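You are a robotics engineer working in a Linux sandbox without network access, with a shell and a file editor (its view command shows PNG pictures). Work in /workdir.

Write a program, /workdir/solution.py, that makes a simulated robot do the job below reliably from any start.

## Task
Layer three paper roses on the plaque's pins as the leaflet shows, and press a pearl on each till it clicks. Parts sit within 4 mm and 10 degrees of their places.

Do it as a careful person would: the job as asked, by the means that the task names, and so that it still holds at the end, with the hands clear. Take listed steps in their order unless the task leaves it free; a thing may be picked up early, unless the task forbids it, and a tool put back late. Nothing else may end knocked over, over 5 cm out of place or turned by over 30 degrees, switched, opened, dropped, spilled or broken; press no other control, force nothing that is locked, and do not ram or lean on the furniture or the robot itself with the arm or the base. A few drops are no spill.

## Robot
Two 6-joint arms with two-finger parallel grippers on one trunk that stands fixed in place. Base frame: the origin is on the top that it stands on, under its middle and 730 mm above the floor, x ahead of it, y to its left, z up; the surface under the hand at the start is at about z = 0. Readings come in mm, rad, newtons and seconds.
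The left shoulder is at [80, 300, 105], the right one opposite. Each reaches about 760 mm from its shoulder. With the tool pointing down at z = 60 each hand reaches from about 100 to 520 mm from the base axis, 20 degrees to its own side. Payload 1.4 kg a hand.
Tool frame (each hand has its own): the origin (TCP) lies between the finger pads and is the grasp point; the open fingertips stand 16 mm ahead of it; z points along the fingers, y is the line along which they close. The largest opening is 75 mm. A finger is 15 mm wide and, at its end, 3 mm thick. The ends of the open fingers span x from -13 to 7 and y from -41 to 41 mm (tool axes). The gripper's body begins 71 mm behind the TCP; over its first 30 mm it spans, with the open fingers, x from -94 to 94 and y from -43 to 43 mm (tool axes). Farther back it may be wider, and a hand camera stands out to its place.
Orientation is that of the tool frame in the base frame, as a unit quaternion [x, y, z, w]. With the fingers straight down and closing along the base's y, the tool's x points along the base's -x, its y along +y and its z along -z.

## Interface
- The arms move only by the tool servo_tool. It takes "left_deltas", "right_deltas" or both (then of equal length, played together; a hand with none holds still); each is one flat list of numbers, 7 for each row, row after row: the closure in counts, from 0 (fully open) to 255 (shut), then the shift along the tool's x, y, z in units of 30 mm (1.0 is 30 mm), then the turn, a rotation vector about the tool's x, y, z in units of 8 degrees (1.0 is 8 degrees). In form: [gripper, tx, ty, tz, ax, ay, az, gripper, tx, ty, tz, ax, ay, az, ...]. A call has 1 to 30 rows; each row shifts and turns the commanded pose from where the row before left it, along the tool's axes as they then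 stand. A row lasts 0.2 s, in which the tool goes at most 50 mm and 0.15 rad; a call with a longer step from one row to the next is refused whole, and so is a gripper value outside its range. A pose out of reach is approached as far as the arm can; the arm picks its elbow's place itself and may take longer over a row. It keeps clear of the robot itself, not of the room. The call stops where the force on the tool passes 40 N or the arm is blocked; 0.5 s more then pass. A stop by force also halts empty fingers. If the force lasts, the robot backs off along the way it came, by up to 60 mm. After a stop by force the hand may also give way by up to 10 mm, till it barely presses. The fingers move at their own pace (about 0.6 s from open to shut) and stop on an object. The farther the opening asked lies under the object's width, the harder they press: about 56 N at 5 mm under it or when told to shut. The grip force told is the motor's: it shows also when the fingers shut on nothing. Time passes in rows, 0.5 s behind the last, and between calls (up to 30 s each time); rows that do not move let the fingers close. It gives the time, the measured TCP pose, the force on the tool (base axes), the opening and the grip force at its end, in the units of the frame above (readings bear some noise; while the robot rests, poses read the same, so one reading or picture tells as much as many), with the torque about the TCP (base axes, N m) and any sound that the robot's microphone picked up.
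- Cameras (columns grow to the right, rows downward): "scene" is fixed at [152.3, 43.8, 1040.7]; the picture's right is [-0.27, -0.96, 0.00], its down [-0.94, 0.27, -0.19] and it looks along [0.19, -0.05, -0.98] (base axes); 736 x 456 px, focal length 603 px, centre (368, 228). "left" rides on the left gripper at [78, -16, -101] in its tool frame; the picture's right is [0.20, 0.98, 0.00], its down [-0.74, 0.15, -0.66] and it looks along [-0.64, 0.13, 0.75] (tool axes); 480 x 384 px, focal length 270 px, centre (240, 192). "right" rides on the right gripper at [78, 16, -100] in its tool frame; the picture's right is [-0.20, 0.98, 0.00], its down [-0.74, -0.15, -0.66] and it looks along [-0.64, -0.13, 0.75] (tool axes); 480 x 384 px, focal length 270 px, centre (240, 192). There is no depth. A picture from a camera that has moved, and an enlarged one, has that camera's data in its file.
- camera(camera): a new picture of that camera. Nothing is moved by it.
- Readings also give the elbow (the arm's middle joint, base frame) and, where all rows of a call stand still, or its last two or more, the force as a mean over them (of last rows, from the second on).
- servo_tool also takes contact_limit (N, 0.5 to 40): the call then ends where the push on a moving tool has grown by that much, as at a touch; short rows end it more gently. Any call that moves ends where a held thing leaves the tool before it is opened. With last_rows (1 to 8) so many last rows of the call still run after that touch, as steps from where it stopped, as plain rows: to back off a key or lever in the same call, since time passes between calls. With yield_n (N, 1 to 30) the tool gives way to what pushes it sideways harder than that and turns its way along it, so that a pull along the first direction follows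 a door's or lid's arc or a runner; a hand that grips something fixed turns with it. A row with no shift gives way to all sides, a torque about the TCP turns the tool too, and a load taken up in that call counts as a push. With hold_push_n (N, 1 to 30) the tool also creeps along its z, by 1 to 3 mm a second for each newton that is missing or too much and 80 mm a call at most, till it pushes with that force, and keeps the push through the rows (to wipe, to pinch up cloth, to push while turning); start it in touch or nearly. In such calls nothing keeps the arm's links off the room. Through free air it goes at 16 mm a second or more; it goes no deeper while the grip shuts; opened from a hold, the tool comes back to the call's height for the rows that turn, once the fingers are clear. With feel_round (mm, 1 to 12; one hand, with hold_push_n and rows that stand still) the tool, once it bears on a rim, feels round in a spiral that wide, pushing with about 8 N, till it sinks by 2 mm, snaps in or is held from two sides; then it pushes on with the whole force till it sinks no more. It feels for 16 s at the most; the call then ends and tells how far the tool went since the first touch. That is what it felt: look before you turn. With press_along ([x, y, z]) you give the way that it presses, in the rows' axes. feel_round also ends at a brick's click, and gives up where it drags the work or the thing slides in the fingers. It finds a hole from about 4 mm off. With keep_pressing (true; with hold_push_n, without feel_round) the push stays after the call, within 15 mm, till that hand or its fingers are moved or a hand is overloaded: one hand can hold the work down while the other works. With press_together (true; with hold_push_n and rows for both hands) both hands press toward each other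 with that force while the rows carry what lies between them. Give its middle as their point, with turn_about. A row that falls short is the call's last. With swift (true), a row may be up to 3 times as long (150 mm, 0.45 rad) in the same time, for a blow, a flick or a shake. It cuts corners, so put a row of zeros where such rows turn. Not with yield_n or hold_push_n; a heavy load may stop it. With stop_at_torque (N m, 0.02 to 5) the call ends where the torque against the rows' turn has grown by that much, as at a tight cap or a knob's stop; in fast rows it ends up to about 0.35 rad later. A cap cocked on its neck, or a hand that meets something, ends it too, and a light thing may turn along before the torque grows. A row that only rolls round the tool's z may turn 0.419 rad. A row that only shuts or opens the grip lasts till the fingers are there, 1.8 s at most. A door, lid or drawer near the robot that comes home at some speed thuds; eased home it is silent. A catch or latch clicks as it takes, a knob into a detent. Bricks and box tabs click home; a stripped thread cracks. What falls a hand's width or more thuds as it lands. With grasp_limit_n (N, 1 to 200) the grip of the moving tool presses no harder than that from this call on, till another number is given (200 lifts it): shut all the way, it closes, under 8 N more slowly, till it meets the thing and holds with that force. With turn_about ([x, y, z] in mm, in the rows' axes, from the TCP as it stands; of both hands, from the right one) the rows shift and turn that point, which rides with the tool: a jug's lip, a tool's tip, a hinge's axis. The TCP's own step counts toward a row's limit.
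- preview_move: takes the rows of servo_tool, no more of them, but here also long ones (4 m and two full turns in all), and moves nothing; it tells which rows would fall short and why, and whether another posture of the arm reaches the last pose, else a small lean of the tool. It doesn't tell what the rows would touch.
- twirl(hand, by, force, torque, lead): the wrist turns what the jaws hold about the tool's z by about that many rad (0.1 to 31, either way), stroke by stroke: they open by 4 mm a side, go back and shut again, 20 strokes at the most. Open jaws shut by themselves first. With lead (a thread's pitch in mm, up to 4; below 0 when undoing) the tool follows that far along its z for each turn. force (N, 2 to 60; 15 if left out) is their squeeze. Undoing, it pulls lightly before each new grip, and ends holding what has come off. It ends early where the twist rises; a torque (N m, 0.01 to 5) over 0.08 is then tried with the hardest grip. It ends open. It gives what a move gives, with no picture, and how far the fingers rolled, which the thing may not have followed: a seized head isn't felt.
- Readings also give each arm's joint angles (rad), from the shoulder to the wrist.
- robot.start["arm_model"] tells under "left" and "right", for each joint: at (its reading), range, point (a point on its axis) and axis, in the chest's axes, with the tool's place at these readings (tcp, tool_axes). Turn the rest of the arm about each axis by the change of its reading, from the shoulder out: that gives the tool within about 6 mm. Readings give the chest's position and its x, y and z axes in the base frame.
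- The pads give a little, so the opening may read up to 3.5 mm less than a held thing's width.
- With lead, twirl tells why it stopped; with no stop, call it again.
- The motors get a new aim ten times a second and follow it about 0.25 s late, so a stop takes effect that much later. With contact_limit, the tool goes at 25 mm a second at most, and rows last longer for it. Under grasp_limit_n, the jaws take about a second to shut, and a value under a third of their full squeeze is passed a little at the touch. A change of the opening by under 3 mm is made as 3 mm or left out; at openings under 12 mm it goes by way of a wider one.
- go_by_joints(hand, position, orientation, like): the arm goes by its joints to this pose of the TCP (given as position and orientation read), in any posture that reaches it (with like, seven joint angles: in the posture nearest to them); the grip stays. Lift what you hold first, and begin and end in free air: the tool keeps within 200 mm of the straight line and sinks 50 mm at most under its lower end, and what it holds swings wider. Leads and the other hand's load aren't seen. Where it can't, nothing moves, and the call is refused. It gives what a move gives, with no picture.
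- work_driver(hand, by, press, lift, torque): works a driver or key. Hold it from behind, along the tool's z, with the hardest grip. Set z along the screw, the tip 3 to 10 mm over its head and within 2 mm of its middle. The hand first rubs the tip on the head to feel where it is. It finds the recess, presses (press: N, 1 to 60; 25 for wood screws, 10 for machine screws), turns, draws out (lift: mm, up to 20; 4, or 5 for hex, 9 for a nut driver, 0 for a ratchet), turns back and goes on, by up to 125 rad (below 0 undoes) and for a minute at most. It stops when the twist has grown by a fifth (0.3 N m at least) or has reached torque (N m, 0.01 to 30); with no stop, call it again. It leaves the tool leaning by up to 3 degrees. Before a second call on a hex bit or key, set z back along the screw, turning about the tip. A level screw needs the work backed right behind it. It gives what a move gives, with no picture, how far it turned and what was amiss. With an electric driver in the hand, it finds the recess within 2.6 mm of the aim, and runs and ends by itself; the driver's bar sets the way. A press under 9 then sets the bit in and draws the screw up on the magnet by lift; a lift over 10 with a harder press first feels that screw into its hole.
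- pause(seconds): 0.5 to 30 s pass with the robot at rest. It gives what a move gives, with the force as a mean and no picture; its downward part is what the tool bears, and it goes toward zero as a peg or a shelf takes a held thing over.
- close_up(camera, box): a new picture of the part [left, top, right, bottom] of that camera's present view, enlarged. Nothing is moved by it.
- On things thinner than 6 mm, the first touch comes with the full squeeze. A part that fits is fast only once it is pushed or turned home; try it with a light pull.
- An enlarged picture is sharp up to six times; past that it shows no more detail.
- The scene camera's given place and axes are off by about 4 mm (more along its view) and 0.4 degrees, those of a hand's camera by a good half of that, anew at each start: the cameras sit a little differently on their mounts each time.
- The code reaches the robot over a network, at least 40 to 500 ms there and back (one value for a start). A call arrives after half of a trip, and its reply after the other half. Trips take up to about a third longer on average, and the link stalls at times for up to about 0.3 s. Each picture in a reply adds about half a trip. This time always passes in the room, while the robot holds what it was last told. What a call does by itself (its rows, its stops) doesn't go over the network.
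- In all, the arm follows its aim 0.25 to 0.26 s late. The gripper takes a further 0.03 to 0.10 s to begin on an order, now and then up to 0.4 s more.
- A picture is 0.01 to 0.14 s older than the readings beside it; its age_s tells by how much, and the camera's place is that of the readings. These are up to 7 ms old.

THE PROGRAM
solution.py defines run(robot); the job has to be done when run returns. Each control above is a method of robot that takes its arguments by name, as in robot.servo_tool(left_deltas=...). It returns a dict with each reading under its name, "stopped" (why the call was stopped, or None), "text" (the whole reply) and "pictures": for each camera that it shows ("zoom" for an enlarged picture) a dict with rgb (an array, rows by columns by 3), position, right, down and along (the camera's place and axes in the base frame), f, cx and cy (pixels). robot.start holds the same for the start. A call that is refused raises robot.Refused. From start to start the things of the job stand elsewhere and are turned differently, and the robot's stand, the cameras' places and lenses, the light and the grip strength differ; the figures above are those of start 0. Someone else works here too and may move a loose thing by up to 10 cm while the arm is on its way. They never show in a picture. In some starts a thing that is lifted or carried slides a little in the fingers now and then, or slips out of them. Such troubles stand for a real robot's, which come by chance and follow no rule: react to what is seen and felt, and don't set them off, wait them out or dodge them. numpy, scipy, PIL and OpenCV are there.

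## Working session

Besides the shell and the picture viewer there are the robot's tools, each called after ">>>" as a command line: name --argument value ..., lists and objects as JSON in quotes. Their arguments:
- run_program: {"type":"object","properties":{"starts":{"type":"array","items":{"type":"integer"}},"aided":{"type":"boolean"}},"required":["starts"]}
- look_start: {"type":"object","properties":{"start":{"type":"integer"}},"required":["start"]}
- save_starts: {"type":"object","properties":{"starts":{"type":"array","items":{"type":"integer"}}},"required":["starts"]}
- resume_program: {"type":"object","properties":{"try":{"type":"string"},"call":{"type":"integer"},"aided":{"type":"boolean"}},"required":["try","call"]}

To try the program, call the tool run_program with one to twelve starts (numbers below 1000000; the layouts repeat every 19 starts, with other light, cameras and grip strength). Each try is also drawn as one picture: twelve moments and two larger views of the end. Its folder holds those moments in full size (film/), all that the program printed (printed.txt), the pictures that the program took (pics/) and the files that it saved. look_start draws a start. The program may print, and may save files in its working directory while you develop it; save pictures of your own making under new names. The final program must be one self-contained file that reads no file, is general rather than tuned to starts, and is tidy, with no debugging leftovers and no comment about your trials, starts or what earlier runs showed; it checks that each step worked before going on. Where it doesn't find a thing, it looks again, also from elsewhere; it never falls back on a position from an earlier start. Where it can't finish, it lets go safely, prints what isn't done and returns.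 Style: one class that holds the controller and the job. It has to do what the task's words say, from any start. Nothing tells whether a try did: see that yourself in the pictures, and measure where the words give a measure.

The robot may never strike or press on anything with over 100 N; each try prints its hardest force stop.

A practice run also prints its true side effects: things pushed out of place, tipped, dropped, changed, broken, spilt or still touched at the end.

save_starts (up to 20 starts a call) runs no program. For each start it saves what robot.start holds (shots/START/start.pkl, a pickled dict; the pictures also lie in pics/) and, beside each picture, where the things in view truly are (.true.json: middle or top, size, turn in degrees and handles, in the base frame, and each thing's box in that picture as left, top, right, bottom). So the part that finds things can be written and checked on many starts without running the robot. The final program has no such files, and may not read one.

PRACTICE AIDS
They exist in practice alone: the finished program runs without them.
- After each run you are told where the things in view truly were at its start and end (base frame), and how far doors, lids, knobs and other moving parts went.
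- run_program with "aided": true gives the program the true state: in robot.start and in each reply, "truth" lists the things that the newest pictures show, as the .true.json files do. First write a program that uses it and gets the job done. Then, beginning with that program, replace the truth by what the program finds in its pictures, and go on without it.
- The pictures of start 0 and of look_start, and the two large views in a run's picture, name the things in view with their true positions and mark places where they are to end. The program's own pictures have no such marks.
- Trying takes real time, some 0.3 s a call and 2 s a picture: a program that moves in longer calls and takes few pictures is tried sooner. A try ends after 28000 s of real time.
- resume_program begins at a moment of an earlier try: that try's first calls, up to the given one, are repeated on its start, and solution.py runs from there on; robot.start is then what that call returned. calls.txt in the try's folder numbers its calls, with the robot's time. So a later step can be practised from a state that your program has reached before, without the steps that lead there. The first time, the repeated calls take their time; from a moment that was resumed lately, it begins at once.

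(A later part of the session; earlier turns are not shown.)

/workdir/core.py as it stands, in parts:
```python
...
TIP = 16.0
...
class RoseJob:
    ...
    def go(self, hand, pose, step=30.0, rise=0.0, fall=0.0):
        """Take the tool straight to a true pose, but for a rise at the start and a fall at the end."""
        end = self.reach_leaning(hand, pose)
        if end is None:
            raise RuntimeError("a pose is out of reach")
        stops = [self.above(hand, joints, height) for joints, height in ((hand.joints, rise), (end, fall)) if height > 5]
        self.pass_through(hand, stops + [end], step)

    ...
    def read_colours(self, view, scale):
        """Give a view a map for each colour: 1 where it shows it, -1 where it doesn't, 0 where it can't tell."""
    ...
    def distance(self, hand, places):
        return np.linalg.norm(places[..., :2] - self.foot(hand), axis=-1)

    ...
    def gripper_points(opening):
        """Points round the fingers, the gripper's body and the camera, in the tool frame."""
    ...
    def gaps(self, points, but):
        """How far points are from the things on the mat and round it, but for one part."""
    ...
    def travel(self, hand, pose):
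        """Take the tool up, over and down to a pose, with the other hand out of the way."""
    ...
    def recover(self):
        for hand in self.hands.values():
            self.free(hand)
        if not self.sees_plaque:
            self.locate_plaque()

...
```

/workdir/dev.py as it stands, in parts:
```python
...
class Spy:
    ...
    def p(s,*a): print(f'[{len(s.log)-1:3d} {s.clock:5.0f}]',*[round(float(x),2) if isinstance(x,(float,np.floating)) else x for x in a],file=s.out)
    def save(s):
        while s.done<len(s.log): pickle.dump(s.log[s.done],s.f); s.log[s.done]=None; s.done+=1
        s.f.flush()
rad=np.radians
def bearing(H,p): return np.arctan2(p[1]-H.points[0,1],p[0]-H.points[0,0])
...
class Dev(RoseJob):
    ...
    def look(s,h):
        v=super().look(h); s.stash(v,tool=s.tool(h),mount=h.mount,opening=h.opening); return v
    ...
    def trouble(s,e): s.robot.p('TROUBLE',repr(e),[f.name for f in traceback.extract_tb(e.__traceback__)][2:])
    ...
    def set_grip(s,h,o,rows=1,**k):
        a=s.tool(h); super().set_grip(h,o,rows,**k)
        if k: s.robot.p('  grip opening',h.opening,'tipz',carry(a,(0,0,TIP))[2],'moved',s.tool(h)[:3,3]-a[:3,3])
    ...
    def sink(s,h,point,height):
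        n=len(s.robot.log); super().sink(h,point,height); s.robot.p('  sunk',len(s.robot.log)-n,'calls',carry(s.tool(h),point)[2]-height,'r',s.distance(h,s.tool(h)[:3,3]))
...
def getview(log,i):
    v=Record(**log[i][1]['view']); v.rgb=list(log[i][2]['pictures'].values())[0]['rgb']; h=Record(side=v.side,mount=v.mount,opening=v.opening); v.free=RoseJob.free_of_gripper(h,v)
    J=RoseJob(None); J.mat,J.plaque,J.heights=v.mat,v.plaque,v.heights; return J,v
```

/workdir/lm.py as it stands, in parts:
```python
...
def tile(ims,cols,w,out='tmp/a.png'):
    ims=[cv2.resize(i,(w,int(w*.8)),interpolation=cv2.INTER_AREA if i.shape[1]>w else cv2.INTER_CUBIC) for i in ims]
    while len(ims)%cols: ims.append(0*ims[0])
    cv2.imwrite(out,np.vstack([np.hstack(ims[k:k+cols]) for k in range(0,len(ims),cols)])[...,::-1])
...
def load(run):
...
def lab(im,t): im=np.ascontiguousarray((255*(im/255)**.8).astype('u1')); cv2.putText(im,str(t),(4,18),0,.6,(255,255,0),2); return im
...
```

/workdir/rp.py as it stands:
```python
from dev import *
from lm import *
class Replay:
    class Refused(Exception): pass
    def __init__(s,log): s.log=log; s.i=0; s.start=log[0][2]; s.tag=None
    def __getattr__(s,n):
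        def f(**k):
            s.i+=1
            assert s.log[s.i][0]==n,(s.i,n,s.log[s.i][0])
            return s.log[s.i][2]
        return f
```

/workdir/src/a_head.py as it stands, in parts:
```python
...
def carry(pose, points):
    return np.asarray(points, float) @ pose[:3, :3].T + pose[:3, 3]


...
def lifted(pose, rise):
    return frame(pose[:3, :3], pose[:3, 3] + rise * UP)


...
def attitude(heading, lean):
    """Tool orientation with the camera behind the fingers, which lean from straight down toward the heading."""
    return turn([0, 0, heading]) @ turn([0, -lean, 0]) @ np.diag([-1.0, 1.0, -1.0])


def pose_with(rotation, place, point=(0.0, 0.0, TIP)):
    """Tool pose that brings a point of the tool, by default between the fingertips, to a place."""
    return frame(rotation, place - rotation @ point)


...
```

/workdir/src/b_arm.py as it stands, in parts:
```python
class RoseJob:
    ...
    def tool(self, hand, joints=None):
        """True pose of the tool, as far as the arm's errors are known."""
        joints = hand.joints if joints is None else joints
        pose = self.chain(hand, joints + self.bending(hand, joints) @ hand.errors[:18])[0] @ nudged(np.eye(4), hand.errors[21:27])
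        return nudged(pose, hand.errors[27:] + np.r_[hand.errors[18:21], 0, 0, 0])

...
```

```bash
cd /workdir && grep -A12 "^\[385" runs/022_start14/out.txt | cut -c1-170; grep -A6 "^\[574" runs/022_start14/out.txt | cut -c1-170; echo; awk '/===== medium 0/{p=1} p' runs/024_start903/out.txt | grep -v "centred\|unnamed" | cut -c1-190 | head -64
```

```text
[385   489]   check [-0.19  0.17] base-pin [-0.07  0.31 -9.05] axis [ 0.92 -1.97] open 46.1
[390   495]   seated False (2.5, np.float64(3.151477256566446))
[400   516]    unnamed ['pearl'] yellow [398.   7.  16.]
[438   587]   seated True (0.5, np.float64(2.955693500939133))
[438   587] ===== medium 0
[438   587] plan medium pink [337.2 162.1  16. ] tilt 0 az 0 n1 q[1.   0.99 0.   0.  ] | left head -30 (bear -25 r 306) lean 0 end None crowd 0.0 0.3s
[443   601]   inspect True medium pink [337.2 162.1  16. ] tilt 0 az 0 n2 q[0.99 0.98 0.   0.  ]
[452   611]   centred 5 calls; aim -0.04 at [ 0.1   0.26 21.03] moved [-0.05 -0.09] clarity 2.9
[453   615]   grip opening 34.7
[455   615]   hold [ 0.08 -0.04 21.04] rise 0.0 push -0.18 clarity 3.01
[458   619]   check [-0.04 -0.03] base-pin [-1.89 -0.45  8.27] axis [ 0.09 -0.05] open 34.7
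[479   637]   lined 19 calls [ 1.   -0.57  4.48] plaque [320.01  -9.81   0.06]
[483   642]   sunk 4 calls -1.23 r 355.72
[574   753]   check [-0.09 -0.  ] base-pin [ 0.01 -0.19 -5.01] axis [ 0.25 -1.82] open 34.7
[579   758]   seated False (6.0, np.float64(4.296495124740498))
[601   805]    unnamed ['medium'] teal [ 346. -130.   16.]
[627   850]   seated True (-0.75, np.float64(3.5113174512855942))
[627   850] ===== small 0
[627   850] plan small pink [492.7 -14.3  16. ] tilt 0 az 0 n1 q[1.   0.98 0.   0.  ] | left head -40 (bear -35 r 530) lean 28 end 28 crowd 0.0 1.1s
[633   868]   inspect True small pink [492.6 -14.3  16. ] tilt 0 az -0 n2 q[1.   0.98 0.   0.  ]

[564   856] ===== medium 0
[564   856] plan medium pink [347.5 119.1  16. ] tilt 180 az 0 n1 q[0.76 0.95 0.   0.  ] | right head 170 (bear 56 r 514) lean -40 end 60 crowd 0.0 0.5s
[569   865]   inspect False medium pink [347.6 119.   16. ] tilt 180 az 0 n1 q[0.99 0.81 0.   0.  ]
[569   865] plan medium pink [347.6 119.   16. ] tilt 180 az 0 n1 q[0.99 0.81 0.   0.  ] | right head 170 (bear 56 r 513) lean -40 end 60 crowd 0.0 0.4s
[573   869]   inspect False medium pink [347.5 119.1  16. ] tilt 180 az 180 n1 q[0.99 0.83 0.   0.  ]
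[573   869] plan medium pink [347.5 119.1  16. ] tilt 180 az 180 n1 q[0.99 0.83 0.   0.  ] | right head 170 (bear 56 r 513) lean -40 end 60 crowd 0.0 0.4s
[577   872]   inspect False medium pink [347.5 118.9  16. ] tilt 180 az 180 n1 q[0.99 0.8  0.   0.  ]
[577   872] plan medium pink [347.5 118.9  16. ] tilt 180 az 180 n1 q[0.99 0.8  0.   0.  ] | right head 170 (bear 56 r 513) lean -40 end 60 crowd 0.0 0.4s
[581   876]   inspect False medium pink [347.5 119.   16. ] tilt 180 az 0 n1 q[1.   0.81 0.   0.  ]
[581   876] plan medium pink [347.5 119.   16. ] tilt 180 az 0 n1 q[1.   0.81 0.   0.  ] | right head 170 (bear 56 r 513) lean -40 end 60 crowd 0.0 0.4s
[585   879]   inspect False medium pink [347.6 118.9  16. ] tilt 180 az 0 n1 q[0.84 0.94 0.   0.  ]
[585   879] plan medium pink [347.6 118.9  16. ] tilt 180 az 0 n1 q[0.84 0.94 0.   0.  ] | right head 170 (bear 56 r 513) lean -40 end 60 crowd 0.0 0.4s
[589   883]   inspect False medium pink [347.6 119.1  16. ] tilt 180 az -0 n1 q[0.99 0.79 0.   0.  ]
[589   883] plan medium pink [347.6 119.1  16. ] tilt 180 az -0 n1 q[0.99 0.79 0.   0.  ] | right head 170 (bear 56 r 513) lean -40 end 60 crowd 0.0 0.4s
[593   887]   inspect False medium pink [347.6 119.1  16. ] tilt 180 az -180 n1 q[0.92 0.87 0.   0.  ]
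[593   887] plan medium pink [347.6 119.1  16. ] tilt 180 az -180 n1 q[0.92 0.87 0.   0.  ] | right head 170 (bear 56 r 513) lean -40 end 60 crowd 0.0 0.4s
[597   890]   inspect True medium pink [347.5 119.1  16. ] tilt 180 az 0 n2 q[0.89 0.9  0.   0.  ]
[608   905]   sunk 6 calls 14.42 r 511.3
[609   909]   grip opening 16.1 tipz 23.12 moved [-0.48  0.55  0.96]
[611   912] TROUBLE RuntimeError('the fingers have missed it') ['grip', 'grip']
[617   930]    found medium pink [350.8 119.5  16. ] tilt 180 az 0 n1 q[0.85 0.83 0.   0.  ] 
[617   930] plan medium pink [350.8 119.5  16. ] tilt 180 az 0 n1 q[0.85 0.83 0.   0.  ] | left head 90 (bear -30 r 338) lean -40 end 60 crowd 0.0 0.3s
[622   941]   inspect False medium pink [350.4 119.7  16. ] tilt 180 az 180 n1 q[0.98 0.96 0.   0.  ]
[622   941] plan medium pink [350.4 119.7  16. ] tilt 180 az 180 n1 q[0.98 0.96 0.   0.  ] | left head -150 (bear -30 r 337) lean -40 end 60 crowd 0.0 0.3s
[629   957]    found medium pink [350.7 119.5  16. ] tilt 180 az 0 n1 q[0.84 0.89 0.   0.  ] 
[629   957]   inspect False medium pink [350.6 119.5  16. ] tilt 180 az -0 n1 q[0.99 0.76 0.   0.  ]
[629   957] plan medium pink [350.7 119.5  16. ] tilt 180 az 0 n1 q[0.84 0.89 0.   0.  ] | left head 50 (bear -30 r 338) lean -40 end 60 crowd 0.0 0.2s
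[634   970]   inspect True medium pink [350.7 119.6  16. ] tilt 180 az 0 n2 q[0.79 0.94 0.   0.  ]
[642   982]   sunk 3 calls 8.05 r 340.06
[643   985]   grip opening 32.9 tipz 16.63 moved [ 0.18 -0.    0.26]
[643   985]   put_down
[644   987]    !! servo_tool stopped in row 4 (left hand): the held thing left the tool; the commanded pose is now the measured one ['stopped in row 4 (left hand): the held thing left the to
[644   987] TROUBLE RuntimeError('stopped in row 4 (left hand): the held thing left the tool; the commanded pose is now the measured one') ['put_down', 'put_down', 'travel', 'go', 'pass_thro
[652   998]    found medium pink [351.1 117.8  16. ] tilt 180 az 0 n1 q[0.71 0.96 0.   0.  ] 
[652   998] plan medium pink [351.1 117.8  16. ] tilt 180 az 0 n1 q[0.71 0.96 0.   0.  ] | left head 80 (bear -30 r 339) lean -40 end 60 crowd 0.0 0.4s
[656  1008]   inspect True medium pink [351.1 117.8  16. ] tilt 180 az 0 n2 q[0.94 0.93 0.   0.  ]
[664  1019]   sunk 3 calls 8.7 r 334.93
[665  1023]   grip opening 16.1 tipz 17.27 moved [ 0.82 -2.38  5.08]
[667  1026] TROUBLE RuntimeError('the fingers have missed it') ['grip', 'grip']
[671  1034]    found medium pink [351.  115.6  16. ] tilt 180 az 0 n1 q[0.71 0.96 0.   0.  ] 
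[671  1034] plan medium pink [351.  115.6  16. ] tilt 180 az 0 n1 q[0.71 0.96 0.   0.  ] | left head -150 (bear -30 r 340) lean -40 end 60 crowd 0.0 0.5s
[676  1045]   inspect True medium pink [351.  115.4  16. ] tilt 180 az 180 n2 q[0.78 0.93 0.   0.  ]
[684  1057]   sunk 3 calls 7.85 r 335.42
[685  1060]   grip opening 33.9 tipz 16.41 moved [ 0.75 -0.6   0.57]
[685  1060]   put_down
[686  1063]    !! servo_tool stopped in row 4 (left hand): the held thing left the tool; the commanded pose is now the measured one ['stopped in row 4 (left hand): the held thing left the to
[686  1063] TROUBLE RuntimeError('stopped in row 4 (left hand): the held thing left the tool; the commanded pose is now the measured one') ['put_down', 'put_down', 'travel', 'go', 'pass_thro
[697  1079]    found medium pink [350.9 118.1  16. ] tilt 180 az -0 n1 q[0.71 0.95 0.   0.  ] 
[697  1079] plan medium pink [350.9 118.1  16. ] tilt 180 az -0 n1 q[0.71 0.95 0.   0.  ] | left head 60 (bear -30 r 339) lean -40 end 60 crowd 0.0 0.4s
[701  1088]   inspect True medium pink [350.9 118.1  16. ] tilt 180 az 0 n2 q[0.86 0.93 0.   0.  ]
[709  1099]   sunk 3 calls 9.49 r 338.78
[710  1103]   grip opening 16.1 tipz 18.1 moved [-0.13 -1.68  3.97]
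[712  1106] TROUBLE RuntimeError('the fingers have missed it') ['grip', 'grip']
[716  1112]    found medium pink [350.  114.5  16. ] tilt 180 az 0 n1 q[0.74 0.96 0.   0.  ] 
[716  1112] plan medium pink [350.  114.5  16. ] tilt 180 az 0 n1 q[0.74 0.96 0.   0.  ] | left head -160 (bear -31 r 340) lean -40 end 60 crowd 0.0 0.2s
[721  1124]   inspect True medium pink [350.1 114.6  16. ] tilt 180 az 0 n2 q[0.85 0.87 0.   0.  ]
[729  1135]   sunk 3 calls 7.9 r 332.28
[730  1138]   grip opening 33.2 tipz 16.46 moved [ 1.05 -1.34  1.24]
[730  1138]   put_down
[731  1140]    !! servo_tool stopped in row 4 (left hand): the held thing left the tool; the commanded pose is now the measured one ['stopped in row 4 (left hand): the held thing left the to
[731  1140] TROUBLE RuntimeError('stopped in row 4 (left hand): the held thing left the tool; the commanded pose is now the measured one') ['put_down', 'put_down', 'travel', 'go', 'pass_thro
[740  1155]    found medium pink [350.4 116.7  16. ] tilt 180 az -180 n1 q[0.68 0.96 0.   0.  ] 
[740  1155] plan medium pink [350.4 116.7  16. ] tilt 180 az -180 n1 q[0.68 0.96 0.   0.  ] | left head -160 (bear -30 r 339) lean -40 end 60 crowd 0.0 0.4s
[745  1166]   inspect True medium pink [350.5 116.7  16. ] tilt 180 az -0 n2 q[0.72 0.93 0.   0.  ]
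```

```bash
cd /workdir && cat > probe.py <<'E'
import sys,os; sys.path.insert(0,'/workdir')
from dev import *
class P(Dev):
    def add(J,kind,index):
        S=J.robot; H=J.hands['left']
        spots=np.mgrid[-100:41:10,-300:341:10].reshape(2,-1).T+J.mat; spots=spots[(J.distance(H,spots)>280)&(J.distance(H,spots)<400)]
        best=None
        for sp in spots:
            b=J.bearing(H,sp); pts=np.array([[*(sp+d*np.array([np.cos(b),np.sin(b)])),9] for d in (-20,0,30,60,90,120)])
            g=J.gaps(pts,None).min()
            if best is None or g>best[0]: best=g,sp,b
        g,sp,b=best; S.p('spot',best)
        for op in (50,20):
          for lean in (0,-10,-20,-26,-30,-34,-38,-42,20,40):
            try:
                J.recover(); pose=pose_with(attitude(b,rad(lean)),np.r_[sp,26])
                J.travel(H,pose); J.set_grip(H,op); J.look(H)
                for rep in range(2):
                    J.sink(H,(0,0,TIP),0); J.look(H); T=J.tool(H)
                    S.p('PROBE',op,lean,'true lean',np.degrees(np.arctan2(-T[2,0],-T[2,2])),'roll',np.degrees(np.arcsin(T[2,1])),'tipz',carry(T,(0,0,TIP))[2]-9,'model low',carry(T,J.gripper_points(op))[:,2].min()-9)
                J.go(H,lifted(pose,5))
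            except RuntimeError as e: J.trouble(e)
        raise KeyboardInterrupt
def run(robot):
    S=Spy(robot); S.budget=1500; J=P(S)
    try: J.run()
    except BaseException as e: S.p('END',traceback.format_exc())
    S.save()
E
cp probe.py solution.py
```

```text
(no output)
```

>>> run_program --starts '[1]'

```text
start 1: the program ran to its end; ended at 675 s after 471 calls; force stops 0; side effects: none; picture: runs/025_start1/film.png
truly, at the start (base frame, mm): green leaf layer middle [368.0, 359.0, 16.0], turned -119.0 degrees; green leaf layer middle [345.0, -266.0, 16.0], turned -155.0 degrees; green leaf layer middle [448.0, -128.0, 16.0], turned 40.0 degrees; large pink petal layer middle [432.0, -352.0, 16.0], turned -45.0 degrees; large yellow petal layer middle [161.0, 187.0, 7.0], turned -149.0 degrees; large teal petal layer middle [513.0, 218.0, 16.0], turned 14.0 degrees; medium pink petal layer middle [396.0, 225.0, 16.0], turned -66.0 degrees; medium yellow petal layer middle [171.0, -81.0, 7.0], turned 40.0 degrees; medium teal petal layer middle [281.0, 332.0, 16.0], turned 92.0 degrees; small pink petal layer middle [523.0, -65.0, 16.0], turned 138.0 degrees; small yellow petal layer middle [515.0, -143.0, 16.0], turned 176.0 degrees; small teal petal layer middle [348.0, -164.0, 16.0], turned 15.0 degrees; pearl cap middle [512.0, 66.0, 16.0], turned 37.0 degrees; pearl cap middle [505.0, -13.0, 16.0], turned -173.0 degrees; pearl cap middle [422.0, 11.0, 16.0], turned -72.0 degrees; wooden heart middle [499.0, -460.0, 9.0], turned -75.0 degrees
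truly, at the end (base frame, mm): green leaf layer middle [368.0, 359.0, 16.0], turned -119.0 degrees; green leaf layer middle [345.0, -266.0, 16.0], turned -155.0 degrees; green leaf layer middle [448.0, -128.0, 16.0], turned 40.0 degrees; large pink petal layer middle [432.0, -352.0, 16.0], turned -45.0 degrees; large teal petal layer middle [513.0, 218.0, 16.0], turned 14.0 degrees; medium pink petal layer middle [396.0, 225.0, 16.0], turned -66.0 degrees; medium yellow petal layer middle [171.0, -81.0, 7.0], turned 40.0 degrees; medium teal petal layer middle [281.0, 332.0, 16.0], turned 93.0 degrees; small pink petal layer middle [523.0, -65.0, 16.0], turned 138.0 degrees; small yellow petal layer middle [515.0, -143.0, 16.0], turned 176.0 degrees; small teal petal layer middle [348.0, -164.0, 16.0], turned 15.0 degrees; pearl cap middle [514.0, 64.0, 16.0], turned -47.0 degrees; pearl cap middle [505.0, -16.0, 16.0], turned -89.0 degrees; pearl cap middle [419.0, 10.0, 16.0], turned -155.0 degrees; teal t-shirt middle [338.0, -500.0, 33.0], its own corners (two of the hem, then the upper outer ends) [[259.0, -447.0, 2.0], [434.0, -427.0, 5.0], [405.0, -495.0, 1.0], [316.0, -503.0, 1.0]], the middle of its top edge [402.0, -517.0, 2.0], 18% lying open; brown project board middle [380.0, 0.0, 5.0], turned -90.0 degrees
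```

```bash
cd /workdir && cp final.py solution.py; grep "PROBE\|spot\|TROUBLE\|!!" runs/025_start1/out.txt | cut -c1-150
```

```text
[ 83   163] spot (np.float64(45.1633750531751), array([430., 280.]), np.float64(-0.039347419681657156))
[ 98   187] PROBE 50 0 true lean -2.83 roll -0.8 tipz 1.09 model low 0.5
[103   192] PROBE 50 0 true lean -2.85 roll -0.76 tipz 1.11 model low 0.54
[118   211] PROBE 50 -10 true lean -12.25 roll -0.08 tipz 1.94 model low 1.05
[123   217] PROBE 50 -10 true lean -12.29 roll -0.08 tipz 1.93 model low 1.04
[138   236] PROBE 50 -20 true lean -13.46 roll -0.12 tipz 2.06 model low 1.07
[143   242] PROBE 50 -20 true lean -13.51 roll -0.12 tipz 2.07 model low 1.08
[158   262] PROBE 50 -26 true lean -12.7 roll -0.24 tipz 2.03 model low 1.03
[163   268] PROBE 50 -26 true lean -12.74 roll -0.24 tipz 2.02 model low 1.02
[178   288] PROBE 50 -30 true lean -12.5 roll -0.22 tipz 1.99 model low 1.02
[183   294] PROBE 50 -30 true lean -12.53 roll -0.21 tipz 1.99 model low 1.02
[197   313] PROBE 50 -34 true lean -11.17 roll -0.32 tipz 1.89 model low 0.96
[202   319] PROBE 50 -34 true lean -11.23 roll -0.3 tipz 1.88 model low 0.96
[218   340] PROBE 50 -38 true lean -10.96 roll -0.3 tipz 1.84 model low 0.93
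[223   346] PROBE 50 -38 true lean -10.99 roll -0.28 tipz 1.79 model low 0.89
[237   365] PROBE 50 -42 true lean -14.37 roll -0.36 tipz 2.28 model low 1.11
[242   371] PROBE 50 -42 true lean -14.41 roll -0.36 tipz 2.27 model low 1.1
[255   390] PROBE 50 20 true lean 17.61 roll 0.07 tipz 2.41 model low 0.26
[260   396] PROBE 50 20 true lean 17.57 roll 0.06 tipz 2.3 model low 0.16
[273   415] PROBE 50 40 true lean 37.66 roll 0.24 tipz 4.53 model low 0.14
[278   420] PROBE 50 40 true lean 37.65 roll 0.2 tipz 4.5 model low 0.12
[293   443] PROBE 20 0 true lean -2.63 roll -0.51 tipz 0.81 model low 0.51
[298   448] PROBE 20 0 true lean -2.64 roll -0.5 tipz 0.79 model low 0.5
[313   468] PROBE 20 -10 true lean -12.41 roll 0.03 tipz 1.96 model low 1.09
[318   473] PROBE 20 -10 true lean -12.48 roll 0.03 tipz 1.97 model low 1.09
[332   491] PROBE 20 -20 true lean -13.64 roll -0.02 tipz 2.1 model low 1.15
[337   496] PROBE 20 -20 true lean -13.65 roll -0.02 tipz 2.07 model low 1.13
[351   516] PROBE 20 -26 true lean -12.2 roll -0.12 tipz 1.91 model low 1.03
[356   521] PROBE 20 -26 true lean -12.24 roll -0.12 tipz 1.91 model low 1.03
[371   542] PROBE 20 -30 true lean -12.69 roll -0.14 tipz 1.96 model low 1.05
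[376   547] PROBE 20 -30 true lean -12.73 roll -0.15 tipz 1.98 model low 1.07
[390   566] PROBE 20 -34 true lean -11.29 roll -0.28 tipz 1.83 model low 0.98
[395   572] PROBE 20 -34 true lean -11.31 roll -0.28 tipz 1.82 model low 0.98
[410   592] PROBE 20 -38 true lean -10.69 roll -0.3 tipz 1.77 model low 0.96
[415   598] PROBE 20 -38 true lean -10.72 roll -0.29 tipz 1.74 model low 0.93
[429   617] PROBE 20 -42 true lean -14.29 roll -0.35 tipz 2.2 model low 1.13
[434   623] PROBE 20 -42 true lean -14.33 roll -0.35 tipz 2.2 model low 1.13
[447   642] PROBE 20 20 true lean 17.48 roll 0.0 tipz 2.37 model low 0.26
[452   648] PROBE 20 20 true lean 17.46 roll -0.01 tipz 2.4 model low 0.3
[465   667] PROBE 20 40 true lean 37.85 roll 0.26 tipz 4.45 model low 0.1
[470   672] PROBE 20 40 true lean 37.84 roll 0.25 tipz 4.48 model low 0.13
```

```bash
cd /workdir && awk '/===== medium 0/{p=1} p' runs/024_start903/out.txt | grep -v "centred" | cut -c1-170 | sed -n 72,112p; cat > t74.py <<'E'
from rp import *
log=load(sys.argv[1]); ims=[]
for i in map(int,sys.argv[3:]):
    n,k,r=log[i]
    if not r['pictures']: continue
    J,v=getview(log,i); sc=getattr(v,'scale',1.3); J.read_colours(v,sc)
    ims+= [lab(v.rgb,i), np.dstack([127+127*v.maps[sys.argv[2]]]*3).astype('u1')]
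tile(ims,6,210)
E
python t74.py 024_start903 pink 569 585 617 629 652 740
```

```text
[771  1207]    unnamed ['pearl'] white [344. 132.  16.]
[774  1210]    unnamed ['small'] pink [363. 121.  16.]
[785  1232]    unnamed ['pearl'] yellow [ 418. -108.   16.]
[786  1232]    unnamed ['pearl'] yellow [414. -83.  16.]
[789  1235]    unnamed ['pearl'] yellow [418. -91.  16.]
[810  1268]   seated False (-6.0, np.float64(3.46728593241905))
[824  1296]    unnamed ['pearl'] white [344. 130.  16.]
[827  1299]    unnamed ['pearl'] white [344. 131.  16.]
[845  1333]    unnamed ['pearl'] yellow [420. -97.  16.]
[856  1353]   seated False (-6.25, np.float64(3.4005119192997633))
[868  1377]    found small pink [352.9 116.   19. ] tilt 52 az 131 n1 q[0.93 0.98 0.2  0.  ] REPLACES
[876  1394]    found medium pink [348.9 107.6  16. ] tilt 0 az 0 n1 q[0.66 0.85 0.01 0.  ] 
[876  1394] plan medium pink [348.9 107.6  16. ] tilt 0 az 0 n1 q[0.66 0.85 0.01 0.  ] | left head 40 (bear -32 r 343) lean 8 end None crowd 0.0 0.3s
[881  1408]   inspect False medium pink [351.  117.1  16. ] tilt 180 az -0 n1 q[0.54 0.8  0.   0.  ]
[881  1408] plan medium pink [351.  117.1  16. ] tilt 180 az -0 n1 q[0.54 0.8  0.   0.  ] | right head -50 (bear 56 r 514) lean -36 end 60 crowd 2.3 0.4s
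[887  1425]   inspect False medium pink [351.3 116.8  16. ] tilt 180 az 0 n1 q[0.57 0.63 0.   0.  ]
[895  1443]    found small pink [345.5 112.7  16. ] tilt 0 az 0 n1 q[0.4  0.98 0.15 0.  ] REPLACES
[902  1453]    found small pink [350.5 117.1  16. ] tilt 0 az -180 n1 q[0.92 0.98 0.18 0.  ] REPLACES
[935  1510]   seated False (-6.5, np.float64(3.4902019270137847))
[953  1542]    unnamed ['pearl'] white [345. 132.  16.]
[956  1545]    unnamed ['pearl'] white [342. 129.  16.]
[980  1592]   seated False (-6.25, np.float64(3.487312925414848))
[980  1592] ===== medium 1
[980  1592] plan medium yellow [ 240.2 -248.8   16. ] tilt 0 az 0 n1 q[0.92 0.99 0.12 0.  ] | right head 20 (bear 18 r 188) lean 0 end None crowd 0.0 0.3s
[984  1598]   inspect True medium yellow [ 240.2 -248.8   16. ] tilt 0 az 0 n2 q[1.   0.98 0.05 0.  ]
[1010  1628]   grip opening 35.3 tipz 13.31 moved [ 0.45 -0.53 -0.41]
[1012  1628]   hold [ 1.04  1.86 19.77] rise 0.39 push 2.51 clarity 2.72
[1015  1633]   check [-0.07 -0.06] base-pin [-2.29  4.12 11.96] axis [-0.92 -0.46] open 35.3
[1045  1657]   lined 28 calls [-0.49  3.07  6.31] plaque [ 341.17 -100.46    0.71]
[1053  1665]   sunk 8 calls -1.57 r 368.94
[1055  1665]   check [-1.67  3.22] base-pin [-2.1   1.8  -6.57] axis [-5.6  11.52] open 35.0
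[1058  1668]   check [-1.33  2.87] base-pin [-3.15  2.75  4.8 ] axis [0.3  0.79] open 35.0
[1058  1668] TROUBLE RuntimeError('it has slid in the fingers') ['thread']
[1059  1670]   put_down
[1068  1682]    found medium yellow [ 341.2 -274.7   16. ] tilt 0 az -180 n1 q[1.   1.   0.09 0.  ] 
[1068  1682]   put at [ 340.97 -274.26   16.64]
[1071  1686]   seated False (-6.25, np.float64(3.316590356717676))
[1071  1686] plan medium yellow [ 341.2 -274.7   16. ] tilt 0 az -180 n1 q[1.   1.   0.09 0.  ] | right head 10 (bear 7 r 281) lean 0 end None crowd 0.0 0.2s
[1075  1693]   inspect True medium yellow [ 341.1 -274.8   16. ] tilt 0 az -0 n2 q[1.   0.99 0.08 0.  ]
[1098  1718]   grip opening 35.0 tipz 14.39 moved [ 0.42  0.41 -0.23]
[1100  1718]   hold [-0.39  1.2  20.61] rise 0.85 push 3.78 clarity 2.91
```

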